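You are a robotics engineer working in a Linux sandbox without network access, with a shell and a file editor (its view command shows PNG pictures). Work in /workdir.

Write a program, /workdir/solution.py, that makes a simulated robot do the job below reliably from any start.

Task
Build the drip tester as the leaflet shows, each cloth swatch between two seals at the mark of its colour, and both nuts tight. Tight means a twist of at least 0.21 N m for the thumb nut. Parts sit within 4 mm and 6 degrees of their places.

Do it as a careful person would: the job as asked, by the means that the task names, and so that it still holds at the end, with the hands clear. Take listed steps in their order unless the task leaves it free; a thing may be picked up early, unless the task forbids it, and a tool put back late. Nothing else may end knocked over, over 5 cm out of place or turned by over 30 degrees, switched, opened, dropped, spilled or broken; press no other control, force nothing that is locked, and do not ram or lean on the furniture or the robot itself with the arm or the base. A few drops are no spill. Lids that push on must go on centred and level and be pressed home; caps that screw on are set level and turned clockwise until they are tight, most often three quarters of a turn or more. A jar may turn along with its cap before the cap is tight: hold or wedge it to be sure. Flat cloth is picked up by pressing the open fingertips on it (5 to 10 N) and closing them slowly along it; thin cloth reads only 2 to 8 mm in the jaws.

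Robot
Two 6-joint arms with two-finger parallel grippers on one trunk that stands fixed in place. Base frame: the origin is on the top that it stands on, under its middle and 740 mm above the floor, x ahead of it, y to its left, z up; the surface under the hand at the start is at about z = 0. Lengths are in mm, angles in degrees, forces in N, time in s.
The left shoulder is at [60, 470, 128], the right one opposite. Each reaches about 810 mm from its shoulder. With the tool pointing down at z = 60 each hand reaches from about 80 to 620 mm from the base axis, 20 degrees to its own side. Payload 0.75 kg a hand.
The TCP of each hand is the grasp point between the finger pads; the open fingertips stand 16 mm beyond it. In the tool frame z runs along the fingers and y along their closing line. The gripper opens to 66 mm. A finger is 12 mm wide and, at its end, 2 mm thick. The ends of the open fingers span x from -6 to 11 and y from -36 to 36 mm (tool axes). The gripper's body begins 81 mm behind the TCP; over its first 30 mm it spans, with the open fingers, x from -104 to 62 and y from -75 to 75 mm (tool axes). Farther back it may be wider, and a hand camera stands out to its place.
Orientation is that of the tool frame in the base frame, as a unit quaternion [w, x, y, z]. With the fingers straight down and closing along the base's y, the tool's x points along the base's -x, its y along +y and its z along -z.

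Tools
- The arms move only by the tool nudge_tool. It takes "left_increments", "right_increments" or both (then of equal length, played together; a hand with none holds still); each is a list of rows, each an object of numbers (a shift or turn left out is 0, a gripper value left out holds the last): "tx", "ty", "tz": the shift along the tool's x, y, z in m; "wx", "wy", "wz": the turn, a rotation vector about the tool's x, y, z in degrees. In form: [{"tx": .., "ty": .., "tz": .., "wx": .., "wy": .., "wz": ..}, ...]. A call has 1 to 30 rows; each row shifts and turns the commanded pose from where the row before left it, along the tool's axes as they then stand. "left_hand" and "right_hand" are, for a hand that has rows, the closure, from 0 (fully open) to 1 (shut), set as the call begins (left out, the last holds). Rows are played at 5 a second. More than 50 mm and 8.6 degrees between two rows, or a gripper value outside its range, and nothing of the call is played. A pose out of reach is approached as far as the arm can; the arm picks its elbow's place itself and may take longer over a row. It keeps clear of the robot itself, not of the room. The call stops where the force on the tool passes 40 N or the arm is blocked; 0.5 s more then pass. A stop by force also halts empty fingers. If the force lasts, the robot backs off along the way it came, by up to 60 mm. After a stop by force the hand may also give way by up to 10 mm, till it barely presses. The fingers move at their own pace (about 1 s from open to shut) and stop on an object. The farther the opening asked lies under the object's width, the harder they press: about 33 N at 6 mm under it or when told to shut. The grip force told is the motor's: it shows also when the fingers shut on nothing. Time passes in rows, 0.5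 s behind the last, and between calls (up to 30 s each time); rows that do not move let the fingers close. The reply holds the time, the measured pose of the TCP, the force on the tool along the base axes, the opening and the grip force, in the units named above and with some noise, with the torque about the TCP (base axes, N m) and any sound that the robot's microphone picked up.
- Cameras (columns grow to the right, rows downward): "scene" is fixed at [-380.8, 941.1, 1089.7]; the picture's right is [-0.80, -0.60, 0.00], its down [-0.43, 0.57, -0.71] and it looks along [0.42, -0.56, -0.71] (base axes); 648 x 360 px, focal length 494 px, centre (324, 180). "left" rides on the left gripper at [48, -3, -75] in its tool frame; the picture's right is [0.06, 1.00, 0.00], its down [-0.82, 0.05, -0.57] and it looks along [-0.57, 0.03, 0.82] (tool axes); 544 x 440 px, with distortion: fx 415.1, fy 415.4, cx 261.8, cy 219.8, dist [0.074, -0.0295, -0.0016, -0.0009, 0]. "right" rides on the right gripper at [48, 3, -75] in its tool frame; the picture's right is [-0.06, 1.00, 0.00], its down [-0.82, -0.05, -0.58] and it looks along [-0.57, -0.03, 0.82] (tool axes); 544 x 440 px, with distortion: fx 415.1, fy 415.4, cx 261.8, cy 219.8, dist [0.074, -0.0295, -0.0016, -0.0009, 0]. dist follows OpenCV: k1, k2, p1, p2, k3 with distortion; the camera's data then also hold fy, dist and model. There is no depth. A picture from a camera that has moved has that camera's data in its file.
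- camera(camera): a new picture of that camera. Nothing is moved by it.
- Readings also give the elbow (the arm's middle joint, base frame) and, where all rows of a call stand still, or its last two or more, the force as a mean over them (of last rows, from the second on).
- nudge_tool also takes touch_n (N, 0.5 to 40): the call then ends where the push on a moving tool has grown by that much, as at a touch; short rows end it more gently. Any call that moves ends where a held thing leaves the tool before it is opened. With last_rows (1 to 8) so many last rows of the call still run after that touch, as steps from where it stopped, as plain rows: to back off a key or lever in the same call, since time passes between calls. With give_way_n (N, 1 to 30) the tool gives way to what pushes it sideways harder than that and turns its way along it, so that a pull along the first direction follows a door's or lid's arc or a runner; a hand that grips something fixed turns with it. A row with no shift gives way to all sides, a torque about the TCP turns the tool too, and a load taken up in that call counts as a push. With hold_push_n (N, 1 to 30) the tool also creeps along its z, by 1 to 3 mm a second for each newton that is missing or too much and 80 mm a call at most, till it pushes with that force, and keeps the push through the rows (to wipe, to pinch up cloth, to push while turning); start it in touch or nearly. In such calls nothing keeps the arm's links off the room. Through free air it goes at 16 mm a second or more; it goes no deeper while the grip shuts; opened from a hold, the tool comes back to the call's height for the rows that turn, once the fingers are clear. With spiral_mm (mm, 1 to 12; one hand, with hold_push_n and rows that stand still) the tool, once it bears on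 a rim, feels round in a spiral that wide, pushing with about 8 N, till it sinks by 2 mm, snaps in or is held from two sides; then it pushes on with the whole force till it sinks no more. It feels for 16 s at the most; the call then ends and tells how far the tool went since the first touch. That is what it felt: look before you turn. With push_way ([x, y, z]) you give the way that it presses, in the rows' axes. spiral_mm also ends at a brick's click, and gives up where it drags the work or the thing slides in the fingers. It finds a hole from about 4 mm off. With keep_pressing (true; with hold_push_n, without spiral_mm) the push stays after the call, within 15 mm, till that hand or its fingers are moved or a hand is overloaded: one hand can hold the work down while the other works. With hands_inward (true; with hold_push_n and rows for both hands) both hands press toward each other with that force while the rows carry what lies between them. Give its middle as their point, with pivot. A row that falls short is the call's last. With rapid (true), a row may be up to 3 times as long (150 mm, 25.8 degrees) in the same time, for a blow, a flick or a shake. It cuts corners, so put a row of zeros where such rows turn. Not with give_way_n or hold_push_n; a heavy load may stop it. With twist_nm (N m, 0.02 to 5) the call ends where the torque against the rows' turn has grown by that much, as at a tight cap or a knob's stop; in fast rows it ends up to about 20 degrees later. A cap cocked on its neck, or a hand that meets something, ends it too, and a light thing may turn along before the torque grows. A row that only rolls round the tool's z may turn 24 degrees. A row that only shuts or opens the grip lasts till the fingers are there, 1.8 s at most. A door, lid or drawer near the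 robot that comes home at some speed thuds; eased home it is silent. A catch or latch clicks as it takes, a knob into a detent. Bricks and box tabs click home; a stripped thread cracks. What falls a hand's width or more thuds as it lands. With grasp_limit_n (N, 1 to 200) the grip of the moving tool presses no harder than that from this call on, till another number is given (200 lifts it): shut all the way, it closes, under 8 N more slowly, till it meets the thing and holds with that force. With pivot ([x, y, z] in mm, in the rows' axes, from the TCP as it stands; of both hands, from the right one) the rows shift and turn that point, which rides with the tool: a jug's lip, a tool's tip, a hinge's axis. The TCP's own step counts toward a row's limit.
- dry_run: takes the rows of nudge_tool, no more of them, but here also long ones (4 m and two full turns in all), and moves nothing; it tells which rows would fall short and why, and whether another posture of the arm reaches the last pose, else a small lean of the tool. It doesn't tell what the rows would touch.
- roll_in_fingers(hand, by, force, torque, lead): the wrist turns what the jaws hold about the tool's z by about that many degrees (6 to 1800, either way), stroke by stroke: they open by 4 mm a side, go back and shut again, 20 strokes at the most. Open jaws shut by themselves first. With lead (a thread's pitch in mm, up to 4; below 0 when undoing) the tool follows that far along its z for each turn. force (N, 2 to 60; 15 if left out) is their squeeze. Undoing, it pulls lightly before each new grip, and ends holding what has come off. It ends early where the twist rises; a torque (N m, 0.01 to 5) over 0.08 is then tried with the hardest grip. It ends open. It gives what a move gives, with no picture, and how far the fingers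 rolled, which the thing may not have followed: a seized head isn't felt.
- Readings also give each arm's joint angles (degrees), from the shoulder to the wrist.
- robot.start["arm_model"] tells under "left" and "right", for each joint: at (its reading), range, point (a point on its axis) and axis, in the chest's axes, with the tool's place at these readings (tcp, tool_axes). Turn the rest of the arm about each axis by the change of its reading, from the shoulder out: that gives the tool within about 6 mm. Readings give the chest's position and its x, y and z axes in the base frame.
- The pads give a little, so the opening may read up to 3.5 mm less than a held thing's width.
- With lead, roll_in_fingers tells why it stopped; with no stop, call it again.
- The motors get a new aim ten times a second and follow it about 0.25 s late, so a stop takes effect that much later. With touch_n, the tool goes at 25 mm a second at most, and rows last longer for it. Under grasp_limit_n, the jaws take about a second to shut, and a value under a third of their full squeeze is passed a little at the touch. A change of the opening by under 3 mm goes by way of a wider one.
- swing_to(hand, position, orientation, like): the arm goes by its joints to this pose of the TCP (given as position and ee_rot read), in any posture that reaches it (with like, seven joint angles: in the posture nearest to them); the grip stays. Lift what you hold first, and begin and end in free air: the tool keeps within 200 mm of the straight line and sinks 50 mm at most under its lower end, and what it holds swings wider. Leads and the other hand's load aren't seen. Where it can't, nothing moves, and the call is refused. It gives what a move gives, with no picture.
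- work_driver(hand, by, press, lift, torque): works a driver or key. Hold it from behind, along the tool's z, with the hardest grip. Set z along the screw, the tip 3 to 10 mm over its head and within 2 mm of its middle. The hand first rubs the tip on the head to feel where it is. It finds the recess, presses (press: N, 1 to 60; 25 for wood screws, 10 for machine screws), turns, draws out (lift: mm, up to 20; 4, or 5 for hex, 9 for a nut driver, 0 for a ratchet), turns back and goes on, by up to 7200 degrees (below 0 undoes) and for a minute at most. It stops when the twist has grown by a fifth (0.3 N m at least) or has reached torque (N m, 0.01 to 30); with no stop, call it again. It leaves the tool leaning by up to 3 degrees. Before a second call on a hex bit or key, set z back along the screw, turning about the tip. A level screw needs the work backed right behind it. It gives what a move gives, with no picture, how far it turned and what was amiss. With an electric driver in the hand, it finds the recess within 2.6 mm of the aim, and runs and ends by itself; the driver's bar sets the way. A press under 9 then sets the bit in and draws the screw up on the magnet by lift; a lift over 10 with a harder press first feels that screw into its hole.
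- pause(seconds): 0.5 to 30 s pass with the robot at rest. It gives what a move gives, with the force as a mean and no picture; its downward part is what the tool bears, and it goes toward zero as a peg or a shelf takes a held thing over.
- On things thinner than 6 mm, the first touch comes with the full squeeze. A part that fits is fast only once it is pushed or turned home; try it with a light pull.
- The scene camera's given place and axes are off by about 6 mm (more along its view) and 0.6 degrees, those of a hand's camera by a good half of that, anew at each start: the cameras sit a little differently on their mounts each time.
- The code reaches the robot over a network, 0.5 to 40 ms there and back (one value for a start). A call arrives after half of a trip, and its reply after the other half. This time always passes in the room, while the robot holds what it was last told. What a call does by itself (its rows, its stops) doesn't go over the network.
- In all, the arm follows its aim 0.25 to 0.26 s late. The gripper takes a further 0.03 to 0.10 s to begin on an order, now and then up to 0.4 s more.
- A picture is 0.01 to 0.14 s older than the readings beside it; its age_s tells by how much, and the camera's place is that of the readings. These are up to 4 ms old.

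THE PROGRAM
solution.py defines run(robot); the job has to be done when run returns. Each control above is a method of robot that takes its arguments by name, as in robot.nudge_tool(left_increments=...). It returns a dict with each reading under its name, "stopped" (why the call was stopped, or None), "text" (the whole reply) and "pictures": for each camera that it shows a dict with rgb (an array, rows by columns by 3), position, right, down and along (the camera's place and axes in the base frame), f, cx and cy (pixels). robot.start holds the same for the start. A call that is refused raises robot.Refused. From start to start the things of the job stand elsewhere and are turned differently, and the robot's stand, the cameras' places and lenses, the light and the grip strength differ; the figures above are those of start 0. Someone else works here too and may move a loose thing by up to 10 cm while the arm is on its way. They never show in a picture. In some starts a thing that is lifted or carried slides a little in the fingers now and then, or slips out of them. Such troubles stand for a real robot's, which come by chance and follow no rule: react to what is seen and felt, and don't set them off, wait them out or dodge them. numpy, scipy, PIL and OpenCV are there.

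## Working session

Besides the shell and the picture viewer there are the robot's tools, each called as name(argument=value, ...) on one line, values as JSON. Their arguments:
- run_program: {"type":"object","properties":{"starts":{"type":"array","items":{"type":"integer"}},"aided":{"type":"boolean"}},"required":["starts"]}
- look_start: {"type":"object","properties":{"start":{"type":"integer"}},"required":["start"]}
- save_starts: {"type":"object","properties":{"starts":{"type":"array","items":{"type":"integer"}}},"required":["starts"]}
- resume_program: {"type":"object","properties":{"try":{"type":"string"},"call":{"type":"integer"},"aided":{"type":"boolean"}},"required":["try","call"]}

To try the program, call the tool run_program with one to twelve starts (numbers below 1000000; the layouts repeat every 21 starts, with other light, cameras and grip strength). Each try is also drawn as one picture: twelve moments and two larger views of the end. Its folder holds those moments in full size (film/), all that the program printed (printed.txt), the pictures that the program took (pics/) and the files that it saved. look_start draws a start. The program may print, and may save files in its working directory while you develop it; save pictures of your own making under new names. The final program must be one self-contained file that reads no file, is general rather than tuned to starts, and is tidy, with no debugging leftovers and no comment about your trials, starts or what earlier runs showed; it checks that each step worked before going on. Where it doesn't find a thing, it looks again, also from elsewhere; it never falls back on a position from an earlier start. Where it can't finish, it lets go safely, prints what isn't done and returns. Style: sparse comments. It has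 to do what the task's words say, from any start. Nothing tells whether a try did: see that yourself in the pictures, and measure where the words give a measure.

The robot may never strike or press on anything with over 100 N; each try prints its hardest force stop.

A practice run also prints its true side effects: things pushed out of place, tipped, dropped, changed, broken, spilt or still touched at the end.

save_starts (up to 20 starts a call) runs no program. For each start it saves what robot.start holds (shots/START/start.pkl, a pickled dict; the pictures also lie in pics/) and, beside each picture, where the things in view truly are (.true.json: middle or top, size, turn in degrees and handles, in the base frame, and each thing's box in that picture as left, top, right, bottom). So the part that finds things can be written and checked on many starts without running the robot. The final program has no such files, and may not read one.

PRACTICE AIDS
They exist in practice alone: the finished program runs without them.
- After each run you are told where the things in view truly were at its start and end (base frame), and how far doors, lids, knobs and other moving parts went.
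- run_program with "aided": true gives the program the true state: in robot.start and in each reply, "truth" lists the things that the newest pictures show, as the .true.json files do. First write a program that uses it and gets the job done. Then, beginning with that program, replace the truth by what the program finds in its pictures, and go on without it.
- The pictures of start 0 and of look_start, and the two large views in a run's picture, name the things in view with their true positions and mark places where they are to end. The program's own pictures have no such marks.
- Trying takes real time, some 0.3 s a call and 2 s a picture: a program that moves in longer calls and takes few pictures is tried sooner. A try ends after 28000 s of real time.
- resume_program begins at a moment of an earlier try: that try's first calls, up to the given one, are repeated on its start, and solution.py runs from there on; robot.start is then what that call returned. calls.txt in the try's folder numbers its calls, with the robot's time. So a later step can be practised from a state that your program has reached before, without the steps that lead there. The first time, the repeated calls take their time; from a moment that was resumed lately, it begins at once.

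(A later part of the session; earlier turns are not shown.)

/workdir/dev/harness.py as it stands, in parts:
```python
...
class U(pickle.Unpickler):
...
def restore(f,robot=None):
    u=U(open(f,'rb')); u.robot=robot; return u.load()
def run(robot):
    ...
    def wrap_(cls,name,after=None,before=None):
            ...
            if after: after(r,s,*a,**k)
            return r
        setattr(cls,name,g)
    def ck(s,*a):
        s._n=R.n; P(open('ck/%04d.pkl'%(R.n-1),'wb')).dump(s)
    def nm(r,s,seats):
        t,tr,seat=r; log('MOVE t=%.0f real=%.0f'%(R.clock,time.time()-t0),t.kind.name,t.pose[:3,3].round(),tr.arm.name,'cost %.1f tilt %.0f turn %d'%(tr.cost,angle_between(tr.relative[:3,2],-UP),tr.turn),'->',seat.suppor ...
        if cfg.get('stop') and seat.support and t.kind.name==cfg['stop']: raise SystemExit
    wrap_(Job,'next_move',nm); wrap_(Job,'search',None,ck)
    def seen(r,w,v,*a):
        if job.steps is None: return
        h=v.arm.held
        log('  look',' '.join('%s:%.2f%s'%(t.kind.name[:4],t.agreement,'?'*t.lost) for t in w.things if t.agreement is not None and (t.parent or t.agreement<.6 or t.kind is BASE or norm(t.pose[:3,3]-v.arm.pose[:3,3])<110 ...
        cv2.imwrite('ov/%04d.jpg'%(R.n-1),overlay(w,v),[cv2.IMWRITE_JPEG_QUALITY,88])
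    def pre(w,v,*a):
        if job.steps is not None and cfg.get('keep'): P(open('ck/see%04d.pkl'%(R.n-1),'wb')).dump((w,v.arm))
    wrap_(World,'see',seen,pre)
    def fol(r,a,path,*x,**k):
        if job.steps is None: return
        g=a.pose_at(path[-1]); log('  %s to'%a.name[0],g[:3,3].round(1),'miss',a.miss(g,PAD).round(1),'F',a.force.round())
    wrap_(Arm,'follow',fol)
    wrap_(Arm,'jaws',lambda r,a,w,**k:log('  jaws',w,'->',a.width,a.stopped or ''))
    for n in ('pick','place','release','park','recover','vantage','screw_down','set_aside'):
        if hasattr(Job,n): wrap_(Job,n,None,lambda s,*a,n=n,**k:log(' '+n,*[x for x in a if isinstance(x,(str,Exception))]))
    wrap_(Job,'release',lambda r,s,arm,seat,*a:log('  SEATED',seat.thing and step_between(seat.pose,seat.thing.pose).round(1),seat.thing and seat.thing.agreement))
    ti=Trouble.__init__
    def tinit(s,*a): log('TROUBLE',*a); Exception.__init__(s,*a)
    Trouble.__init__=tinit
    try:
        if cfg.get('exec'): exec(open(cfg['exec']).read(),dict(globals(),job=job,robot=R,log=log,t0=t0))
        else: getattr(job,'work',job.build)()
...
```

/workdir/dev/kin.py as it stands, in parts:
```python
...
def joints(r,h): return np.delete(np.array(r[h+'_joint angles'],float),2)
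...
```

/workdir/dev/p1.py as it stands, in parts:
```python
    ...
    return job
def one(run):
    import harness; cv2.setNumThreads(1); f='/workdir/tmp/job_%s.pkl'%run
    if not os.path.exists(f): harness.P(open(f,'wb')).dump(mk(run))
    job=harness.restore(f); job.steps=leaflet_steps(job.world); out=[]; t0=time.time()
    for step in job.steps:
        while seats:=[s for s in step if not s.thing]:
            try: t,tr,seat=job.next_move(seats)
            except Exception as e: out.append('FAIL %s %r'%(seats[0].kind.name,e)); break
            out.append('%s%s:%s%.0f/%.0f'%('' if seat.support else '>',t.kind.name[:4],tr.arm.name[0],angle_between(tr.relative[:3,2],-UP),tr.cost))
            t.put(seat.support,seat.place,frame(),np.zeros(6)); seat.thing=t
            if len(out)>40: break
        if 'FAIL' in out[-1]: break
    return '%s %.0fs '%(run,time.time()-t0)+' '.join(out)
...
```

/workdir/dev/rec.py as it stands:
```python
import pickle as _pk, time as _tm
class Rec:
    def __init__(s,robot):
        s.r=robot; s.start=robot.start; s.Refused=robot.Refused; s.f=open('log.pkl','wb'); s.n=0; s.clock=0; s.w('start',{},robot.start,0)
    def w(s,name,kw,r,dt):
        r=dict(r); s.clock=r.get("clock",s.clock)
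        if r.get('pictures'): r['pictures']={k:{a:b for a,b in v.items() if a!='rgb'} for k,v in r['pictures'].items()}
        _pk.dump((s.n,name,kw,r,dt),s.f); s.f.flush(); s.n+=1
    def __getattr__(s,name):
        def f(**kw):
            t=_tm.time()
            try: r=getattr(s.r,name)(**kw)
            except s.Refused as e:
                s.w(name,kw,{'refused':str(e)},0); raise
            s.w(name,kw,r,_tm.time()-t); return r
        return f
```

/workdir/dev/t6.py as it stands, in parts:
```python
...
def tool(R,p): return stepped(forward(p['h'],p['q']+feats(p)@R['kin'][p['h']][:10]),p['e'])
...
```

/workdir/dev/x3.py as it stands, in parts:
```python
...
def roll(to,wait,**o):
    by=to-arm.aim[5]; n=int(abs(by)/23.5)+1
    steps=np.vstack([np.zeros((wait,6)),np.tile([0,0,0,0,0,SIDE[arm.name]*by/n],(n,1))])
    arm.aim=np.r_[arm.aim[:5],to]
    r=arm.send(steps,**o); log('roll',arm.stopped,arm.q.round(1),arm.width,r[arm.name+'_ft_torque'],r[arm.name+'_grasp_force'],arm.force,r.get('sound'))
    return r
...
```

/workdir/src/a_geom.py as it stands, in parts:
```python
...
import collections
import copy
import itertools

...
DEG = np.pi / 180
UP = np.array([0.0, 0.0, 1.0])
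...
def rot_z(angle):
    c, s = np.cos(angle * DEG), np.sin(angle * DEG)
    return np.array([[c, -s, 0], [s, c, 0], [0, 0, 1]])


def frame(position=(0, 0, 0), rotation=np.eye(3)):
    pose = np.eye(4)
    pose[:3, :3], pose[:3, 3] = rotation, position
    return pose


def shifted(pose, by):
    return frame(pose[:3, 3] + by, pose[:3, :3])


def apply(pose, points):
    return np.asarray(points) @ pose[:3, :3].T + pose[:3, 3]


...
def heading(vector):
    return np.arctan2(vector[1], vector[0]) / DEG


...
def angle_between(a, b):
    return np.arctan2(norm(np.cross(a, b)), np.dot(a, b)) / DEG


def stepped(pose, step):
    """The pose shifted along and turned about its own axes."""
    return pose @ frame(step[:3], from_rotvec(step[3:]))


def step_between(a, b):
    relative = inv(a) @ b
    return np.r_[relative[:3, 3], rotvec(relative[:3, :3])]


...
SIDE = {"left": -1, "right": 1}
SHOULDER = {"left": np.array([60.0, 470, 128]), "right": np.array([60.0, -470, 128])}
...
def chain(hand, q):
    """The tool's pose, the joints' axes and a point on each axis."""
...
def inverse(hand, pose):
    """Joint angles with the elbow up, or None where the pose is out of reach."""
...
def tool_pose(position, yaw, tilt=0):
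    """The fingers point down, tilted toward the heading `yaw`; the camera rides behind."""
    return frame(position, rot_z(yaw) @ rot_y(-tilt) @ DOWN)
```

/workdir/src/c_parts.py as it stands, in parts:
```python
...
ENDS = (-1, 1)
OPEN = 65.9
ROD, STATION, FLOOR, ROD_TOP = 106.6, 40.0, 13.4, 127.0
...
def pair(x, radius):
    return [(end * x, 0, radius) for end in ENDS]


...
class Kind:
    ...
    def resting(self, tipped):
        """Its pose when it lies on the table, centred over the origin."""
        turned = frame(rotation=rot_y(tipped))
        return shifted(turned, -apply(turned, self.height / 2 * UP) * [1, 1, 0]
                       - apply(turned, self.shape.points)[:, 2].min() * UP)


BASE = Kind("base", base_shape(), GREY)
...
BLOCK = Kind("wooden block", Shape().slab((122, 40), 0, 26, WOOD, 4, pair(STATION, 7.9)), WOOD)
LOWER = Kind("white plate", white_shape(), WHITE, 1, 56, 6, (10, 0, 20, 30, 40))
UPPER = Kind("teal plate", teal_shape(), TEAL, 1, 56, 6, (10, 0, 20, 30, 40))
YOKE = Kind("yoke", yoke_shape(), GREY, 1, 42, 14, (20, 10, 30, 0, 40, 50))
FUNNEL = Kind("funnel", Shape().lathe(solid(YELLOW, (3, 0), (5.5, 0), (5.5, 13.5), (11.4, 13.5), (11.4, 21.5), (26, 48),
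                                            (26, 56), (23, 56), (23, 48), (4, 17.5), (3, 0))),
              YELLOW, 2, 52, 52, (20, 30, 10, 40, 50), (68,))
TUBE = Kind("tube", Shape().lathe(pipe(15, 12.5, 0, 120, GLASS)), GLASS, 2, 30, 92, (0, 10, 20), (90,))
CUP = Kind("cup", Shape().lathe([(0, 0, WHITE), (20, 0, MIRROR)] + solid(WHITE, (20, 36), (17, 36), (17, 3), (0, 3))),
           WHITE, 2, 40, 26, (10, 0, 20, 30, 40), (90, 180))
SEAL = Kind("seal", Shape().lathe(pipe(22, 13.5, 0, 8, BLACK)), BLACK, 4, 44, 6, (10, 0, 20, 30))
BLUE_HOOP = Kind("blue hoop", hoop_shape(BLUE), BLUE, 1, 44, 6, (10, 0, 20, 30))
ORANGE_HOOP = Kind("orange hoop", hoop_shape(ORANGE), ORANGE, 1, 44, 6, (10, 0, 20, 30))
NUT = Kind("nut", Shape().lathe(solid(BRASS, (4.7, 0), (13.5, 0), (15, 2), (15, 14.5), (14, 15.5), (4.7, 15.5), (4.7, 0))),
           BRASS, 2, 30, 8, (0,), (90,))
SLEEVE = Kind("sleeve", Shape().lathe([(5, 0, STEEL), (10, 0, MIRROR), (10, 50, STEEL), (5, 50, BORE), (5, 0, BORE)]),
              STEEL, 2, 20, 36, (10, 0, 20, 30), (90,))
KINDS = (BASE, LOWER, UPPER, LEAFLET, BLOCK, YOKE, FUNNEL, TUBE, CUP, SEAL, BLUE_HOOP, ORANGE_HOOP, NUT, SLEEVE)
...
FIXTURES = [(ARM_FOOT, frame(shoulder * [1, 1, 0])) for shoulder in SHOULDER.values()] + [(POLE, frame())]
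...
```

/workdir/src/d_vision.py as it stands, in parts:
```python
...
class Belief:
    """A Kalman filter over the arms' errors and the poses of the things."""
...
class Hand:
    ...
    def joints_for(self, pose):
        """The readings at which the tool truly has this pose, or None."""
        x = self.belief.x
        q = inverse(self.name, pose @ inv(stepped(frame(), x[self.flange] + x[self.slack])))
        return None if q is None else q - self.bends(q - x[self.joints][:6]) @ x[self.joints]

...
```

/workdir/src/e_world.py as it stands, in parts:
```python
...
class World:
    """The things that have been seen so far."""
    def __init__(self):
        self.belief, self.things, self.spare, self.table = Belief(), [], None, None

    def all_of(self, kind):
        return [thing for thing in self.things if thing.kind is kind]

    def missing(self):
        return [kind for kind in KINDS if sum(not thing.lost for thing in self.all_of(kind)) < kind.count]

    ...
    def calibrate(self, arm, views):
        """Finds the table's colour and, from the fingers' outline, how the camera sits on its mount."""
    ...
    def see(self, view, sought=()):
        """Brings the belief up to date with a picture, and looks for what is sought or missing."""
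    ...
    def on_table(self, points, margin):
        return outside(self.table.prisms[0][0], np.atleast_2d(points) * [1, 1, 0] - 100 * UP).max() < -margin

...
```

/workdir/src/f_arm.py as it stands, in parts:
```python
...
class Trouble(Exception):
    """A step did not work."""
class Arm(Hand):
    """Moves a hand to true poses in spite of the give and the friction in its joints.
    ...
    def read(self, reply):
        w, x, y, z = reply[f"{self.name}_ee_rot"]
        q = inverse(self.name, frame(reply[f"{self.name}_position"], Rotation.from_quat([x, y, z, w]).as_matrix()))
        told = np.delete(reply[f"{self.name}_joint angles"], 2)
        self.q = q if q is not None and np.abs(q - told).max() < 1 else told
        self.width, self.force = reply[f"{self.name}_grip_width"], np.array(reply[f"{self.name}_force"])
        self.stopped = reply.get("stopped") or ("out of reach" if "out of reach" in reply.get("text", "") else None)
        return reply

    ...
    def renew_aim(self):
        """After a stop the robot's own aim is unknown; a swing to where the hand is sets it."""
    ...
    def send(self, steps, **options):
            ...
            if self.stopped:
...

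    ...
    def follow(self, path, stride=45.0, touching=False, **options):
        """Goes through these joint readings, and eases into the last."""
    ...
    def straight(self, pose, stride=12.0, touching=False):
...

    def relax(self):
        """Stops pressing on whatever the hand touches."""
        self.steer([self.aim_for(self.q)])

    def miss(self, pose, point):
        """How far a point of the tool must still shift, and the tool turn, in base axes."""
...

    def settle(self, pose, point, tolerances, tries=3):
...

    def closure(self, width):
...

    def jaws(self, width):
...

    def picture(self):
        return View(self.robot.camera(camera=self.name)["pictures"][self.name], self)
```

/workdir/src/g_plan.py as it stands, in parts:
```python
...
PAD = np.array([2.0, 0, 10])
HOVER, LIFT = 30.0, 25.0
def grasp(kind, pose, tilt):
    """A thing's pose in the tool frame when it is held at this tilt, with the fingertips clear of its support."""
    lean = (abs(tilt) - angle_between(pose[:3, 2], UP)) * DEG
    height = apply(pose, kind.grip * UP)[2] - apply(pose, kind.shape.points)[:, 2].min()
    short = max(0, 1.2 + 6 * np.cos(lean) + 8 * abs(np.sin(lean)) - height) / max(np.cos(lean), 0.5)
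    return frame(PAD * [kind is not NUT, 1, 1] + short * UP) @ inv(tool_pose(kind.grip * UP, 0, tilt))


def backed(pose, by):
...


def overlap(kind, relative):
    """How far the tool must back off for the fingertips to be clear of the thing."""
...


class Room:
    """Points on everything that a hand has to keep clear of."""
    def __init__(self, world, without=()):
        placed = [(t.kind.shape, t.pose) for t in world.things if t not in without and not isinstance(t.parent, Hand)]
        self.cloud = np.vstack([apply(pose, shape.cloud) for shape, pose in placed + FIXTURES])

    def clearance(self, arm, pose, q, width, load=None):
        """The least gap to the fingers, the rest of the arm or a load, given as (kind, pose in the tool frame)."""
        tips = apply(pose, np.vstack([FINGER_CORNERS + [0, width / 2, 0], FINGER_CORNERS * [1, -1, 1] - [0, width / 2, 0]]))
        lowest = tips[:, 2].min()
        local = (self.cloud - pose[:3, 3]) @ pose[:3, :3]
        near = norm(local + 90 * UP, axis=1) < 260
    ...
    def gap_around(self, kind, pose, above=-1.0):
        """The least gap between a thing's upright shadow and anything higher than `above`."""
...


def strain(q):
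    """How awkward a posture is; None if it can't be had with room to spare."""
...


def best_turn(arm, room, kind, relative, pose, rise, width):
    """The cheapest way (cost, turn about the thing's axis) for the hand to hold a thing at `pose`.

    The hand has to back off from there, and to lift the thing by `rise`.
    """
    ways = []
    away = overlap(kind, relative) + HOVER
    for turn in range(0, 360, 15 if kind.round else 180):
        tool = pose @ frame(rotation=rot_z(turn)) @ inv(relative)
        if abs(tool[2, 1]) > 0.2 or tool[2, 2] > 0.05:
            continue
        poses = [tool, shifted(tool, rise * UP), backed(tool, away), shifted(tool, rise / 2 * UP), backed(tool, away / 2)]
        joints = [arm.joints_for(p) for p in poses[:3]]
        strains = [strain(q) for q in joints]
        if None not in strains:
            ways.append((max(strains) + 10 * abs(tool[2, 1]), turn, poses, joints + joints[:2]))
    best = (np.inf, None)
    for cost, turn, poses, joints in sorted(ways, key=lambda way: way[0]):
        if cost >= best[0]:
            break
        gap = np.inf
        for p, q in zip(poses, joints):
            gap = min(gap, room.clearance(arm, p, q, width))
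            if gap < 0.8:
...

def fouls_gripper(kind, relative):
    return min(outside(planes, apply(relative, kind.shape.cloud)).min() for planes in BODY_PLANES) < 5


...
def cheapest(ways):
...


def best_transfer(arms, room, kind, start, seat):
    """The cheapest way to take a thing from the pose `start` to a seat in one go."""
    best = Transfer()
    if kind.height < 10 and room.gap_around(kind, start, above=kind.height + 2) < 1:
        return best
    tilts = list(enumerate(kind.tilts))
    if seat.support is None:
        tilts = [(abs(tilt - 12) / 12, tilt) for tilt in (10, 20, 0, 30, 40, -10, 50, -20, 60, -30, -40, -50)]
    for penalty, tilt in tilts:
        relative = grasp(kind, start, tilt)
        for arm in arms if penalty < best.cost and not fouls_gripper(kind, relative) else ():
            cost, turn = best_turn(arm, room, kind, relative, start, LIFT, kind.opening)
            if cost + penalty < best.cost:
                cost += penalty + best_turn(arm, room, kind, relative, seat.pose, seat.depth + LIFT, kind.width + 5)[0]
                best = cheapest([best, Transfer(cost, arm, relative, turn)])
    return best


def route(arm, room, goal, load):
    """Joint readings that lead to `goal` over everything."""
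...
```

```bash
cd /workdir; python - <<'E'
s=open('src/f_arm.py').read()
s=s.replace('''    def relax(self):''','''    def roll(self, to, rate, width, **options):
        """Sets the jaws, then turns the last joint; tells whether the twist ended the turn."""
        by = SIDE[self.name] * (to - self.aim[5])
        count = int(abs(by) / rate) + 1
        self.aim = np.r_[self.aim[:5], to]
        self.send(np.outer([0] * 3 + [by / count] * count, np.eye(6)[5]), **self.closure(width), **options)
        if self.stopped and "torque" not in self.stopped:
            raise Trouble(f"the {self.name} arm was stopped: {self.stopped}")
        return bool(self.stopped)

    def relax(self):''')
s=s.replace('''    def picture(self):''','''    def grips(self, kind):
        return -5 < self.width - kind.width < 2.5

    def picture(self):''')
open('src/f_arm.py','w').write(s)

s=open('src/g_plan.py').read()
s=s.replace('''        self.cloud = np.vstack([apply(pose, shape.cloud) for shape, pose in placed + FIXTURES])
''','''        self.cloud = np.vstack([apply(pose, shape.cloud) for shape, pose in placed + FIXTURES])
        self.failed = world.failed

    def bad_record(self, pose):
        """How often a step has failed with the hand in much this pose."""
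        return sum(norm(step_between(pose, other) / np.repeat([25, 14], 3)) < 1 for other in self.failed)
''')
s=s.replace('''            ways.append((max(strains) + 10 * abs(tool[2, 1]), turn, poses, joints + joints[:2]))''','''            cost = max(strains) + 10 * abs(tool[2, 1]) + 1.5 * room.bad_record(tool)
            ways.append((cost, turn, poses, joints + joints[:2]))''')
open('src/g_plan.py','w').write(s)
s=open('src/e_world.py').read()
s=s.replace('''        self.belief, self.things, self.spare, self.table = Belief(), [], None, None
''','''        self.belief, self.things, self.spare, self.table = Belief(), [], None, None
        self.failed = []
''')
open('src/e_world.py','w').write(s)
E
cat > src/h_job.py <<'E'


# --------------------------------------------------------------------- job

SURVEY = [(400, 82), (400, 58), (400, 34), (400, 10), (400, -14), (150, -20), (150, 25), (150, 70)]
STROKE, TWIST = 163.0, 0.26
PATIENCE = 14


class Seat:
    """Where a thing belongs on its support, or on the table. It is guided over the last `depth` mm."""

    def __init__(self, kind, under, place, depth=0.0, play=2.0):
        self.kind, self.under, self.place, self.depth, self.play = kind, under, place, depth, play
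        self.thing, self.done, self.guides = None, False, ()

    @property
    def support(self):
        return self.under.thing if isinstance(self.under, Seat) else self.under

    @property
    def pose(self):
        pose = self.support.pose @ self.place if self.support else self.place
        if self.guides:
            a, b = (apply(inv(pose) @ seat.thing.pose, seat.kind.height * UP) * [1, 1, 0] for seat in self.guides)
            pose = pose @ frame((a + b) / 2, rot_z(heading(b - a)))
        return pose


def seats_on(under, kinds, x, z, entry, play):
    return [Seat(kind, under, frame([end * x, 0, z]), entry - z, play) for kind, end in zip(kinds, ENDS)]


def leaflet_steps(base):
    lower = seats_on(base, [LOWER], 0, FLOOR + 50, ROD_TOP, 1.7)
    upper = seats_on(base, [UPPER], 0, FLOOR + 84.5, ROD_TOP, 1.6)
    tubes = seats_on(upper[0], [TUBE] * 2, STATION, 10, 28, 1.3)
    yoke = seats_on(upper[0], [YOKE], 0, 119.3, 130, 1.0)
    yoke[0].guides = tubes
    return [seats_on(base, [SLEEVE] * 2, ROD, FLOOR, ROD_TOP, 1.3),
            seats_on(base, [CUP] * 2, STATION, FLOOR, FLOOR + 2.6, 2.0),
            lower,
            seats_on(lower[0], [SEAL] * 2, STATION, 10, 29.7, 0.7),
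            seats_on(lower[0], [BLUE_HOOP, ORANGE_HOOP], STATION, 18, 29.7, 0.7),
            seats_on(lower[0], [SEAL] * 2, STATION, 26, 29.7, 0.7),
            upper,
            seats_on(base, [NUT] * 2, ROD, FLOOR + 95, ROD_TOP, 1.0),
            tubes,
            yoke,
            seats_on(yoke[0], [FUNNEL] * 2, STATION, 3.5, 17, 2.0)]


class Job:
    def __init__(self, robot):
        self.robot, self.world, self.steps = robot, World(), None
        self.arms = [Arm(robot, self.world.belief, name) for name in SIDE]
        self.working = None

    # Moving and looking

    def rest_pose(self, arm, radius=300, inward=0, tilt=0):
        azimuth = SIDE[arm.name] * inward
        return tool_pose(SHOULDER[arm.name] * [1, 1, 0] + rot_z(azimuth) @ [radius, 0, 260], azimuth, tilt)

    def look(self, arm):
        self.world.see(arm.picture())

    def travel(self, arm, pose, opening=OPEN):
        if self.working not in (arm, None):
            self.park()
        self.working = arm
        goal = arm.joints_for(pose)
        if goal is None:
            raise Trouble("out of reach")
        if not arm.aim_known:
            arm.renew_aim()
        load = arm.held and (arm.held.kind, inv(arm.pose) @ arm.held.pose)
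        arm.follow(route(arm, Room(self.world), goal, load), **({} if load else arm.closure(opening)))

    def park(self):
        if self.working:
            self.travel(self.working, self.rest_pose(self.working))
        self.working = None

    def survey(self):
        views = []
        for arm in self.arms:
            arm.renew_aim()
            arm.follow([inverse(arm.name, self.rest_pose(arm))])
        for arm in self.arms:
            taken = []
            for radius, inward in SURVEY:
                arm.follow([inverse(arm.name, self.rest_pose(arm, radius, inward, -13))])
                taken.append(arm.picture())
            arm.follow([inverse(arm.name, self.rest_pose(arm))])
            self.world.calibrate(arm, taken)
            views += taken
        postures = [arm.q for arm in self.arms]
        self.world.survey(views)
        for arm, q in zip(self.arms, postures):
            arm.q = q

    def vantage(self, point, avoid):
        """An arm and a pose from which its camera looks down on a point, unlike the poses to avoid."""
        ways = []
        for arm, tilt, turn, height in itertools.product(self.arms, (0, 20, 40), (0, -40, 40), (220, 290)):
            rotation = tool_pose(point, heading(point - SHOULDER[arm.name]) + turn, tilt)[:3, :3]
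            sight = rotation @ [-0.42, 0, 0.9]
            pose = frame(point + sight * height / sight[2], rotation)
            cost = strain(arm.joints_for(pose))
            if cost is not None and all(norm(pose[:3, 3] - other[:3, 3]) > 45 for other in avoid):
                ways.append((cost + tilt / 20 + abs(turn) / 40 + height / 100 + (arm is not self.working), arm, pose))
        room = Room(self.world)
        for _, arm, pose in sorted(ways, key=lambda way: way[0]):
            load = arm.held and (arm.held.kind, inv(arm.pose) @ arm.held.pose)
            if room.clearance(arm, pose, arm.joints_for(pose), OPEN, load) > 25:
                return arm, pose
        return None, None

    def search(self, kinds, rounds=2):
        """Looks round where things of these kinds were last seen, then all over the table."""
        gone = [thing.pose[:3, 3] * [1, 1, 0] for kind in kinds for thing in self.world.all_of(kind) if thing.lost]
        points = [point + rot_z(turn) @ [far, 0, 0] for point in gone for far, turn in
                  [(0, 0), (90, 0), (90, 120), (90, 240)]]
        grid = [np.array([x, y, 0.0]) for x in (60, 250, 440, 620) for y in range(-600, 601, 200)]
        points += sorted(grid, key=lambda point: min([norm(point - place) for place in gone] or [point[1]])) * rounds
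        tried = []
        for point in points:
            if not set(kinds) & set(self.world.missing()):
                return
            arm, pose = self.vantage(point, tried)
            if arm:
                tried.append(pose)
                self.travel(arm, pose)
                self.look(arm)

    # Handling

    def pick(self, thing, transfer):
        arm, kind, start = transfer.arm, thing.kind, thing.pose
        clear = overlap(kind, transfer.relative)

        def target(back):
            return backed(thing.pose @ frame(rotation=rot_z(transfer.turn)) @ inv(transfer.relative), back)

        for move, back in ((lambda pose: self.travel(arm, pose, kind.opening), HOVER), (arm.straight, 8)):
            move(target(clear + back))
            self.look(arm)
            if thing.lost or norm(thing.pose[:3, 3] - start[:3, 3]) > 25:
                raise Trouble(f"the {kind.name} is not where it was")
        self.world.failed.append(target(0))
        arm.straight(target(clear + 2), stride=5)
        arm.settle(target(clear + 2), PAD, [1.8, 1.8, 4, 2, 2, 2])
        arm.straight(target(0), stride=8)
        arm.settle(target(0), PAD, [2, 2, 1.5, 2, 2, 2], tries=2)
        if norm(arm.miss(target(0), PAD)[:3]) > 6:
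            raise Trouble(f"the fingers don't get to the {kind.name}")
        relative = inv(arm.pose) @ thing.pose
        arm.jaws(0)
        if not arm.grips(kind):
            raise Trouble(f"the fingers missed the {kind.name}")
        self.world.failed.pop()
        relative[1, 3] -= apply(relative, kind.grip * UP)[1]
        thing.put(arm, frame(PAD), frame(-PAD) @ relative, [1, 0.3, 1, 1, 2, 1])
        arm.held = thing
        arm.straight(shifted(arm.pose, LIFT * UP))

    def place(self, arm, seat):
        thing, kind = arm.held, arm.held.kind
        turn = seat_turn(arm, Room(self.world), seat)[1]
        if turn is None:
            raise Trouble(f"no way to set the {kind.name} down")
        start, offset = seat.pose, np.zeros(3)

        def target(rise):
            return seat.pose @ frame(rise * UP + offset, rot_z(turn)) @ inv(thing.pose) @ arm.pose

        def check():
            self.look(arm)
            if seat.support and (seat.support.lost or norm(seat.pose[:3, 3] - start[:3, 3]) > 25):
                raise Trouble(f"the {seat.support.kind.name} is not where it was")

        self.travel(arm, target(seat.depth + LIFT))
        check()
        across = max(0.8 * seat.play, 1)
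        tolerances = [across, across, 4, 1.5, 1.5, 8 if kind.round else across / (kind.high[0] * DEG)]
        entered = max(seat.depth - 8, -3)
        for attempt in range(6):
            arm.straight(target(seat.depth + 11))
            check()
            offset = rot_z(90 * attempt) @ [across * (attempt > 1), 0, 0]
            arm.straight(target(seat.depth + 4), stride=5)
            arm.settle(target(seat.depth + 4), (inv(arm.pose) @ thing.pose)[:3, 3], tolerances)
            log("  homed", arm.miss(target(seat.depth + 4), (inv(arm.pose) @ thing.pose)[:3, 3]).round(2))
            arm.straight(target(entered), stride=4, touching=True)
            log("  rise", apply(inv(seat.pose), thing.pose[:3, 3]), entered)
            if apply(inv(seat.pose), thing.pose[:3, 3])[2] < max(entered + 4.5, 1.5):
                break
        else:
            self.world.failed.append(target(0))
            raise Trouble(f"the {kind.name} does not go in")
        offset = np.zeros(3)
        if entered > -3 and seat.support and kind is not NUT:
            arm.straight(target(-3), stride=10, touching=True)
            log("  rise", apply(inv(seat.pose), thing.pose[:3, 3]))
        self.release(arm, seat)

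    def release(self, arm, seat):
        thing, kind = arm.held, arm.held.kind
        clear = overlap(kind, inv(arm.pose) @ thing.pose)
        arm.relax()
        arm.jaws(kind.width + 6)
        arm.held, thing.dropped, seat.thing = None, False, thing
        if seat.support:
            thing.put(seat.support, seat.place, frame(), np.array([0.7, 0.7, 0.3, 0.5, 0.5, 0.3 * (not kind.round)]) * seat.play)
        else:
            thing.put(None, seat.place, frame(), [2, 2, 0, 0, 0, 2 * (not kind.round)])
        if seat.support and kind is NUT:
            thing.put(seat.support, shifted(seat.place, 8 * UP), frame(), [0.4, 0.4, 3, 0.3, 0.3, 0])
            return self.screw_down(arm, seat)
        arm.straight(backed(arm.pose, clear + HOVER))
        self.look(arm)
        seat.done = True

    def screw_down(self, arm, seat):
        """Runs a nut down its rod in long strokes, then turns it slowly till it is tight."""
        opening, ahead = NUT.width + 12, SIDE[arm.name]

        def over(tips, yaw=None, x=0.0):
            yaw = heading(-arm.pose[:3, 0]) if yaw is None else yaw
            return tool_pose(apply(seat.pose, (16 + tips) * UP), yaw) @ frame([-x, 0, 0])

        def come_down(yaw, x):
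            arm.jaws(opening)
            arm.straight(shifted(arm.pose, 20 * UP))
            self.travel(arm, over(28, yaw, x), opening)
            self.look(arm)
            for tips, stride in ((17, 12), (4.5, 5)):
                arm.straight(over(tips, yaw, x), stride)
                arm.settle(over(tips, yaw, x), PAD, [1.5, 1.5, 1.5 + tips / 8, 1.5, 1.5, 9])

        outward = heading(seat.pose[:3, 3] - SHOULDER[arm.name])
        arm.jaws(opening)
        for _ in range(14):
            arm.roll(-ahead * STROKE, 23.5, opening)
            arm.settle(over(5.5), PAD, [1.8, 1.8, 2.5, 1.5, 1.5, 9])
            seated = arm.roll(ahead * STROKE, 23.5, 0, twist_nm=0.15)
            log("  stroke", seated, arm.q[5], arm.width, apply(inv(arm.pose), seat.pose[:3, 3]))
            if seated:
                break
            if not arm.grips(NUT):
                come_down(outward, 0)
        seat.thing.put(seat.support, seat.place, frame(), [0.4, 0.4, 2, 0.3, 0.3, 0])
        for twist in np.linspace(TWIST, 0.22, 4):
            come_down(outward + 30, 2.5)
            tight = arm.roll(arm.aim[5] + ahead * 60, 3, 0, twist_nm=twist, pivot=[2.5, 0, 0]) and arm.grips(NUT)
            log("  tight", tight, twist, arm.q[5], arm.width, apply(inv(arm.pose), seat.pose[:3, 3]))
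            if tight:
                break
        arm.jaws(opening)
        arm.straight(shifted(arm.pose, 35 * UP))
        self.look(arm)
        if not tight:
            raise Trouble("the nut is not tight")
        seat.done = True

    def recover(self):
        """Finds out whether the hand still holds its thing, and gets it clear."""
        arm = self.working
        if arm is None:
            return
        if arm.held and not arm.grips(arm.held.kind):
            thing, arm.held = arm.held, None
            thing.put(None, frame(thing.pose[:3, 3] * [1, 1, 0]), frame(), np.zeros(6))
            thing.lost = thing.dropped = True
        if not arm.held:
            arm.jaws(arm.width + 10)
        for pose in [backed(arm.pose, 45)] * (not arm.held) + [shifted(arm.pose, 30 * UP), backed(arm.pose, 20)]:
            with contextlib.suppress(Trouble):
                return arm.straight(pose)

    # Choosing

    def loose(self, kind):
        return [thing for thing in self.world.all_of(kind)
                if not thing.lost and thing.parent in (None, *self.world.all_of(BLOCK))]

    def spots(self, thing, room, badness):
        """Free places to set a thing down, the best first."""
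        kind, base = thing.kind, self.world.all_of(BASE)[0]
        turned = rot_z(0 if kind.round else heading(base.pose[:3, 0]))
        places = [frame([x, y, 0], turned) for x in range(60, 620, 20) for y in range(-600, 601, 20)]
        ranked = []
        for place in sorted(places, key=lambda place: badness(place[:3, 3])):
            gap = room.gap_around(kind, place) if self.world.on_table(apply(place, kind.shape.cloud), 30) else 0
            if gap > 12:
                ranked.append((badness(place[:3, 3]) + 3 * max(0, 45 - gap), place))
            if len(ranked) == 60:
                break
        holes = [seat for block in self.loose(BLOCK) for seat in seats_on(block, [FUNNEL] * 2, STATION, 12.5, 26, 2.0)
                 if kind is FUNNEL and not thing.parent and room.gap_around(kind, seat.pose, above=30) > 5]
        return holes + [Seat(kind, None, place) for _, place in sorted(ranked, key=lambda pair: pair[0])[:8]]

    def ways_to(self, thing, seat, room):
        """Moves (cost, thing, transfer, seat) that take a thing to its seat or to a place on the way."""
        transfer = best_transfer(self.arms, room, thing.kind, thing.pose, seat)
        yield transfer.cost, thing, transfer, seat
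        for spot in self.spots(thing, room, lambda p: max(norm(p - shoulder) for shoulder in SHOULDER.values()))[:5]:
            transfer = best_transfer(self.arms, room, thing.kind, thing.pose, spot)
            if transfer.arm:
                onward = best_transfer(self.arms, room, thing.kind, spot.pose, seat)
                yield 4 + transfer.cost / 2 + onward.cost + 3 * (thing.kind is FUNNEL and not spot.support), thing, transfer, spot

    def spots_near(self, thing, room):
        here = thing.pose[:3, 3]
        return self.spots(thing, room, lambda p: abs(norm(p - here) - 130) / 3
                          + abs(min(norm(p - shoulder) for shoulder in SHOULDER.values()) - 400) / 2)

    def next_move(self, seats):
        """The thing to take, how, and where to: its seat, a place on the way, or out of another's way."""
        options = [(thing, seat) for seat in seats for thing in self.loose(seat.kind)]
        if not options:
            raise Trouble(f"no {seats[0].kind.name} is to be found")
        ways = [self.ways_to(thing, seat, Room(self.world, [thing])) for thing, seat in options]
        best = cheapest([next(way) for way in ways])
        if best[0] > 9:
            best = cheapest([best, *itertools.chain(*ways)])
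        if best[0] < 16:
            return best[1:]
        hindrances = []
        for (thing, seat), kind in itertools.product(options, KINDS):
            for other in self.loose(kind) if kind.width else ():
                gap = min(Room(self.world, [t for t in self.world.things if t is not other]).gap_around(thing.kind, pose)
                          for pose in (thing.pose, seat.pose))
                if other is not thing and gap < 60:
                    cost = cheapest(self.ways_to(thing, seat, Room(self.world, [thing, other])))[0]
                    hindrances.append((min(cost, 40) + gap / 20, other))
        for cost, other in sorted(hindrances, key=lambda pair: pair[0]):
            room = Room(self.world, [other])
            for spot in self.spots_near(other, room) if cost + 5 < best[0] else ():
                transfer = best_transfer(self.arms, room, other.kind, other.pose, spot)
                if transfer.arm:
                    return other, transfer, spot
        if best[0] < np.inf:
            return best[1:]
        raise Trouble(f"the {seats[0].kind.name} can't be got at")

    def put_down(self, arm, seats):
        """Takes what a hand holds to one of the seats, or else to a free place."""
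        room = Room(self.world)
        own = [seat for seat in seats if seat.kind is arm.held.kind and not seat.thing]
        cost, seat = cheapest([(np.inf, None)] + [(seat_turn(arm, room, seat)[0], seat) for seat in own])
        if cost == np.inf:
            cost, seat = cheapest([(seat_turn(arm, room, spot)[0] + k, spot) for k, spot in enumerate(self.spots_near(arm.held, room))])
        self.place(arm, seat)

    def advance(self, seats, afresh):
        """Makes one move toward filling these seats."""
        self.search([BASE])
        for arm in self.arms:
            if arm.held:
                return self.put_down(arm, [] if afresh else seats)
        for seat in seats:
            if seat.thing and seat.kind is NUT:
                return self.screw_down(min(self.arms, key=lambda arm: norm(seat.pose[:3, 3] - SHOULDER[arm.name])), seat)
        self.search([seat.kind for seat in seats])
        thing, transfer, seat = self.next_move(seats)
        self.pick(thing, transfer)
        self.place(transfer.arm, seat)

    def build(self):
        if not self.steps:
            self.survey()
            self.search([kind for kind in KINDS if kind.width or kind is BASE], rounds=1)
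            if not self.loose(BASE):
                raise Trouble("the base is not to be found")
            self.steps = leaflet_steps(self.loose(BASE)[0])
        for step in self.steps:
            troubles = 0
            for _ in range(3 * PATIENCE):
                seats = [seat for seat in step if not seat.done]
                if not seats:
                    break
                failures = len(self.world.failed)
                try:
                    self.advance(seats, afresh=troubles > 2)
                except Trouble:
                    troubles += 1
                    if troubles > PATIENCE:
                        raise
                    self.recover()
        self.park()


def run(robot):
    Job(robot).build()
E
cat >> src/g_plan.py <<'E'
E
python - <<'E'
s=open('/workdir/src/g_plan.py').read()
s=s.replace('''def fouls_gripper(''','''def seat_turn(arm, room, seat):
    kind = arm.held.kind
    return best_turn(arm, room, kind, inv(arm.pose) @ arm.held.pose, seat.pose, seat.depth + LIFT, kind.width + 5)


def fouls_gripper(''')
s=s.replace('''    tilts = list(enumerate(kind.tilts))
    if seat.support is None:
''','''    tilts = list(enumerate(kind.tilts))
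    if seat.support is None or seat.support.kind is BLOCK:
''')
open('/workdir/src/g_plan.py','w').write(s)
s=open('/workdir/src/a_geom.py').read()
s=s.replace("import copy\n","import contextlib\nimport copy\n")
open('/workdir/src/a_geom.py','w').write(s)
s=open('/workdir/src/c_parts.py').read()
s=s.replace("30, 92, (0, 10, 20), (90,))","30, 92, (0, 10, 20, -10, -20), (90,))")
s=s.replace("40, 26, (10, 0, 20, 30, 40), (90, 180))","40, 26, (10, 0, 20, 30, -10, 40, -20), (90, 180))")
s=s.replace("44, 6, (10, 0, 20, 30))","44, 6, (10, 0, 20, -10, 30))")
s=s.replace("20, 36, (10, 0, 20, 30), (90,))","20, 36, (10, 0, 20, 30, -10, 40), (90,))")
open('/workdir/src/c_parts.py','w').write(s)
s=open('/workdir/dev/p1.py').read()
s=s.replace("job.steps=leaflet_steps(job.world)","job.world.failed=[]; job.steps=leaflet_steps(job.loose(BASE)[0])")
s=s.replace("if not s.thing]","if not s.done]").replace("seat.thing=t","seat.thing=t; seat.done=True").replace("'' if seat.support else '>'","'' if seat.support and seat.support.kind is not BLOCK else '>>' if seat.support else '>'")
s=s.replace("def one(run):","Arm.allowed=lambda s,p: True\ndef one(run):")
open('/workdir/dev/p1.py','w').write(s)
E
export OMP_NUM_THREADS=1 OPENBLAS_NUM_THREADS=1; cd dev; time python p1.py 8_0 8_1 8_4 8_6 8_11 8_9
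```

```text
8_0 7s slee:l10/1 slee:r10/1 cup:l10/0 cup:l10/1 whit:l10/0 seal:l10/1 seal:l10/1 oran:r10/1 blue:r30/6 seal:l10/0 >>funn:l30/3 seal:l10/0 teal:r20/3 nut:r0/0 >nut:r10/0 nut:l0/0 tube:r20/3 tube:l20/4 yoke:r30/4 funn:l20/0 funn:l20/0
8_1 6s slee:l10/1 slee:l10/1 cup:l10/0 cup:l0/1 whit:l10/0 seal:l10/1 seal:l10/1 oran:r10/1 blue:r30/6 seal:l10/1 >>funn:l10/0 seal:l10/0 teal:r20/3 nut:r0/0 >nut:r10/0 nut:l0/0 tube:r20/3 FAIL tube Trouble('no tube is to be found')
8_4 9s slee:l10/1 >slee:l20/1 slee:r10/1 cup:l10/1 cup:l30/4 >whit:l10/0 whit:r10/1 seal:l10/2 seal:l30/7 blue:r10/1 oran:r10/1 seal:l10/2 >>funn:l10/0 seal:r10/2 teal:r10/0 nut:r0/0 nut:r0/1 tube:r0/0 tube:r0/1 yoke:r20/0 funn:l40/5 >funn:l10/0 funn:r20/0
8_6 5s slee:l10/1 slee:l40/8 cup:l10/1 cup:l20/2 whit:l20/3 seal:l10/1 seal:l20/4 oran:r10/1 blue:r10/1 seal:l10/0 FAIL seal Trouble("the seal can't be got at")
8_11 7s slee:l10/1 slee:l30/5 cup:l10/0 cup:l10/1 whit:l10/0 seal:l10/1 seal:l10/1 blue:r10/1 oran:r10/1 seal:l10/1 >funn:l10/0 seal:l10/1 teal:r10/0 nut:r0/0 >nut:r0/1 nut:l0/0 tube:r10/1 tube:r20/3 yoke:r20/1 funn:l20/0 funn:r30/1
8_9 5s slee:l10/1 slee:l40/8 cup:l10/1 cup:l20/2 whit:l20/3 seal:l10/1 seal:r10/1 blue:r10/1 oran:r10/1 seal:l10/0 seal:r20/3 teal:r10/0 nut:r0/0 nut:r0/1 tube:r0/0 tube:r0/0 yoke:r20/0 funn:l30/1 funn:r40/3
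real	0m21.821s
user	0m39.603s
sys	0m0.560s
```

```bash
cd /workdir/dev; export OMP_NUM_THREADS=1 OPENBLAS_NUM_THREADS=1; cat > p2.py <<'E'
from p1 import *
import harness
job=harness.restore('/workdir/tmp/job_%s.pkl'%sys.argv[1]); job.world.failed=[]; job.steps=leaflet_steps(job.loose(BASE)[0])
try:
  for step in job.steps:
    while seats:=[s for s in step if not s.done]:
        t,tr,seat=job.next_move(seats); t.put(seat.support,seat.place,frame(),np.zeros(6)); seat.thing=t; seat.done=True
except Trouble as e: print(e)
for t in job.world.things:
    if not t.parent: print(t.kind.name,t.pose[:3,3].round(),t.pose[:3,2])
for f in job.loose(FUNNEL):
    room=Room(job.world,[f])
    for tilt in (10,20,30,40,50,60,70):
        rel=grasp(FUNNEL,f.pose,tilt); print(tilt,fouls_gripper(FUNNEL,rel),[best_turn(a,room,FUNNEL,rel,f.pose,LIFT,FUNNEL.opening) for a in job.arms])
E
python p2.py 8_6; cd ..; ls runs/008_start6/pics | head -40 | tr '\n' ' '
```

```text
the seal can't be got at
base [297. -60.   0.] [0. 0. 1.]
teal plate [ 433. -145.    0.] [0. 0. 1.]
leaflet [503. -41.   0.] [0. 0. 1.]
wooden block [415. 353.   0.] [0. 0. 1.]
yoke [ 458. -337.    0.] [0. 0. 1.]
funnel [282. 173.  13.] [ 0.26 -0.94  0.23]
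funnel [544. 321.   0.] [-0.01  0.    1.  ]
tube [  74. -194.    0.] [0. 0. 1.]
tube [ 382. -441.    0.] [0. 0. 1.]
seal [277. 177.   0.] [0. 0. 1.]
nut [ 345. -354.    0.] [0. 0. 1.]
nut [ 225. -496.    0.] [0. 0. 1.]
10 False [(inf, None), (inf, None)]
20 False [(inf, None), (inf, None)]
30 False [(inf, None), (inf, None)]
40 False [(inf, None), (inf, None)]
50 False [(inf, None), (inf, None)]
60 False [(inf, None), (inf, None)]
70 False [(inf, None), (inf, None)]
10 False [(np.float64(0.012832414833167051), 345), (inf, None)]
20 False [(np.float64(0.013842558274847573), 345), (inf, None)]
30 False [(np.float64(0.26811566576617596), 0), (inf, None)]
40 False [(np.float64(1.3090809427893002), 15), (inf, None)]
50 False [(np.float64(1.587736672168088), 255), (inf, None)]
60 False [(np.float64(1.8611985955279589), 255), (inf, None)]
70 False [(np.float64(2.6752908845746473), 255), (inf, None)]
000_left.json 000_left.png 000_right.json 000_right.png 000_scene.json 000_scene.png 007_left.json 007_left.png 010_left.json 010_left.png 012_left.json 012_left.png 014_left.json 014_left.png 017_left.json 017_left.png 019_left.json 019_left.png 021_left.json 021_left.png 024_left.json 024_left.png 028_right.json 028_right.png 030_right.json 030_right.png 032_right.json 032_right.png 035_right.json 035_right.png 037_right.json 037_right.png 039_right.json 039_right.png 042_right.json 042_right.png 044_right.json 044_right.png 
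```

```bash
cd /workdir; python - <<'E'
s=open('src/g_plan.py').read()
s=s.replace('''    for turn in range(0, 360, 15 if kind.round else 180):
''','''    for turn in np.arange(0, 360, 15 if kind.round else 180) + heading(pose[2]) * kind.round * (tipping(pose) > 5):
''')
s=s.replace('''        tilts = [(abs(tilt - 12) / 12, tilt) for tilt in (10, 20, 0, 30, 40, -10, 50, -20, 60, -30, -40, -50)]
''','''        leans = {tilt: max(abs(abs(tilt) - tipping(pose)) for pose in (start, seat.pose)) for tilt in range(-170, 180, 10)}
        tilts = sorted((abs(lean - 8) / 12 + (tilt < 0), tilt) for tilt, lean in leans.items() if lean < 62)
''')
s=s.replace("lean = (abs(tilt) - angle_between(pose[:3, 2], UP)) * DEG","lean = (abs(tilt) - tipping(pose)) * DEG")
open('src/g_plan.py','w').write(s)
s=open('src/a_geom.py').read()
s=s.replace('''def stepped(''','''def tipping(pose):
    return angle_between(pose[:3, 2], UP)


def stepped(''')
open('src/a_geom.py','w').write(s)
s=open('src/h_job.py').read()
s=s.replace('''            return seat.pose @ frame(rise * UP + offset, rot_z(turn)) @ inv(thing.pose) @ arm.pose
''','''            return shifted(seat.pose @ frame(rotation=rot_z(turn)), rise * UP + offset) @ inv(thing.pose) @ arm.pose
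''')
s=s.replace("if apply(inv(seat.pose), thing.pose[:3, 3])[2] < max(entered + 4.5, 1.5):","if thing.pose[2, 3] - seat.pose[2, 3] < max(entered + 4.5, 1.5):")
s=s.replace('''            thing.put(None, seat.place, frame(), [2, 2, 0, 0, 0, 2 * (not kind.round)])
''','''            anchor = frame(seat.place[:3, 3] * [1, 1, 0])
            thing.put(None, anchor, inv(anchor) @ seat.place, [2, 2, 0, 0, 0, 2 * (not kind.round)])
''')
s=s.replace('''        return holes + [Seat(kind, None, place) for _, place in sorted(ranked, key=lambda pair: pair[0])[:8]]
''','''        places = [place for _, place in sorted(ranked, key=lambda pair: pair[0])[:5]]
        if kind.round and kind.rests and tipping(thing.pose) > 30:
            places += [frame(place[:3, 3], rot_z(heading(place[:3, 3] - shoulder))) @ kind.resting(kind.rests[0])
                       for place in places[:2] for shoulder in SHOULDER.values()]
        return holes + [Seat(kind, None, place) for place in places]
''')
s=s.replace('''        for spot in self.spots(thing, room, lambda p: max(norm(p - shoulder) for shoulder in SHOULDER.values()))[:5]:
''','''        between = self.spots(thing, room, lambda p: max(norm(p - shoulder) for shoulder in SHOULDER.values()))
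        for spot in between + (self.spots_near(thing, room) if tipping(thing.pose) > 30 else []):
''')
open('src/h_job.py','w').write(s)
E
export OMP_NUM_THREADS=1 OPENBLAS_NUM_THREADS=1; cd dev; time python p1.py 8_0 8_6 8_7 8_2 8_3 8_5 8_8 8_10
```

```text
8_0 8s slee:l10/1 slee:r10/1 cup:l10/0 cup:l10/1 whit:l10/0 seal:l10/1 seal:l10/1 oran:r10/1 blue:r30/6 seal:l10/0 >>funn:l30/5 seal:l10/0 teal:r20/3 nut:r0/0 >nut:r10/0 nut:l0/0 tube:r20/3 tube:l20/4 yoke:r30/4 funn:l20/0 funn:l20/0
8_6 8s slee:l10/1 slee:l40/8 cup:l10/1 cup:l20/2 whit:l20/3 seal:l10/1 seal:l20/4 oran:r10/1 blue:r10/1 seal:l10/0 >funn:l80/1 seal:l20/4 teal:r10/0 nut:r0/0 >nut:r10/0 nut:l0/0 tube:r0/0 tube:r10/2 yoke:r20/0 funn:l30/2 funn:r50/7
8_7 12s slee:l10/1 slee:l10/1 cup:l10/0 cup:l10/1 whit:l10/0 seal:l10/1 seal:l10/1 oran:l10/1 >blue:r10/1 blue:l10/1 seal:l10/0 seal:l10/0 teal:l10/0 nut:l0/0 >nut:r0/1 nut:l0/0 >tube:r10/0 tube:l0/0 >tube:r10/0 tube:l0/0 >yoke:r10/1 yoke:l20/0 funn:l20/0 funn:l40/3
8_2 9s slee:l10/1 slee:l30/5 cup:l10/0 cup:l0/1 whit:l10/0 seal:l10/1 seal:l10/1 oran:r10/1 blue:r10/1 seal:l10/0 seal:l10/1 teal:r10/0 nut:r0/0 >nut:r10/2 nut:l0/0 tube:r10/1 tube:r20/3 yoke:r20/1 funn:l20/1 funn:l40/5
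8_3 6s slee:l10/1 slee:l40/7 cup:l10/0 cup:l0/1 whit:l10/0 seal:l10/1 seal:l10/2 blue:r10/1 oran:r10/1 seal:l10/0 seal:l10/1 teal:r20/5 nut:r0/0 >nut:r10/0 nut:l0/0 tube:r0/0 tube:r10/2 yoke:r20/1 funn:l20/1 funn:l40/6
8_5 5s slee:l10/1 slee:l30/5 cup:l10/0 cup:l10/1 whit:l10/0 seal:l10/1 seal:l10/1 oran:r10/1 blue:r10/1 seal:l10/0 seal:l10/0 teal:r10/0 nut:r0/0 >nut:r0/1 nut:l0/0 tube:r10/1 tube:r20/3 yoke:r20/1 funn:l20/0 funn:l30/2
8_8 6s slee:l10/1 slee:l10/1 cup:l10/0 cup:l10/1 whit:l10/0 seal:l10/1 seal:l10/1 oran:r10/1 blue:r30/6 seal:l10/0 seal:l10/0 teal:r20/4 nut:r0/0 nut:l0/1 tube:l20/2 >tube:r10/0 tube:l0/0 yoke:r40/6 funn:l20/0 funn:l20/0
8_10 8s slee:l10/1 slee:l20/2 cup:l10/0 cup:l10/1 whit:l10/0 seal:l10/1 seal:l10/1 oran:r10/1 blue:r10/3 seal:l10/0 seal:l10/1 teal:r10/0 nut:r0/0 >nut:r0/1 nut:l0/0 tube:r10/1 tube:r20/4 yoke:r20/1 funn:l20/1 funn:l20/2
real	0m33.819s
user	1m1.462s
sys	0m0.417s
```

```bash
cd /workdir; cat > dev/x6.py <<'E'
job.world.failed=[]; old=job.steps; job.steps=leaflet_steps(job.loose(BASE)[0])
for a,b in zip(old,job.steps):
    for x,y in zip(a,b): y.thing=x.thing; y.done=bool(x.thing)
job.build()
E
python - <<'E'
s=open('/workdir/dev/harness.py').read()
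s=s.replace("wrap_(Job,'search',None,ck)","wrap_(Job,'advance',None,lambda s,*a,**k:ck(s))")
s=s.replace("'screw_down','set_aside')","'screw_down','put_down')")
open('/workdir/dev/harness.py','w').write(s)
E
echo '{"resume":"/workdir/runs/010_start9/ck/0345.pkl","exec":"/workdir/dev/x6.py"}' > dev/cfg.json
```

```text
(no output)
```

resume_program(try="010_start9", call=345)

```text
start 9: the program ran to its end; ended at 3662 s after 36603 calls; force stops 0; side effects: none; picture: runs/016_start9/film.png
truly, at the start (base frame, mm): drip tester base middle [211.0, -88.0, 63.0], turned -105.0 degrees; white lower plate middle [429.0, 41.0, 17.0], turned -91.0 degrees; teal upper plate middle [428.0, -235.0, 14.0], turned -87.0 degrees; tube yoke middle [524.0, -447.0, 9.0], turned 44.0 degrees; drip cup middle [241.0, 114.0, 18.0], turned -70.0 degrees; spacer sleeve middle [276.0, 221.0, 25.0], turned -23.0 degrees; rubber seal middle [342.0, 4.0, 4.0], turned 95.0 degrees; rubber seal middle [341.0, 237.0, 4.0], turned -116.0 degrees; blue swatch hoop middle [79.0, -290.0, 4.0], turned -56.0 degrees; water tube middle [269.0, -566.0, 60.0], turned 120.0 degrees; funnel middle [136.0, 218.0, 28.0], turned -47.0 degrees; drip cup middle [432.0, 399.0, 18.0], turned 113.0 degrees; spacer sleeve middle [143.0, 136.0, 25.0], turned -108.0 degrees; rubber seal middle [338.0, 100.0, 4.0], turned -91.0 degrees; rubber seal middle [193.0, 351.0, 4.0], turned 152.0 degrees; orange swatch hoop middle [273.0, -288.0, 4.0], turned -68.0 degrees
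truly, at the end (base frame, mm): drip tester base middle [211.0, -89.0, 63.0], turned -105.0 degrees; white lower plate middle [211.0, -88.0, 81.0], turned -105.0 degrees; teal upper plate middle [211.0, -88.0, 112.0], turned -105.0 degrees; tube yoke middle [212.0, -88.0, 227.0], turned -105.0 degrees; water tube middle [202.0, -127.0, 168.0], turned -149.0 degrees; funnel middle [202.0, -127.0, 247.0], turned -62.0 degrees; water tube middle [222.0, -50.0, 168.0], turned -114.0 degrees; funnel middle [223.0, -49.0, 247.0], turned 130.0 degrees; thumb nut middle [184.0, -192.0, 116.0], turned 104.0 degrees; thumb nut middle [187.0, -553.0, 8.0], turned -88.0 degrees; funnel block middle [418.0, 255.0, 13.0], turned -90.0 degrees
calls 36949 real 12925
```

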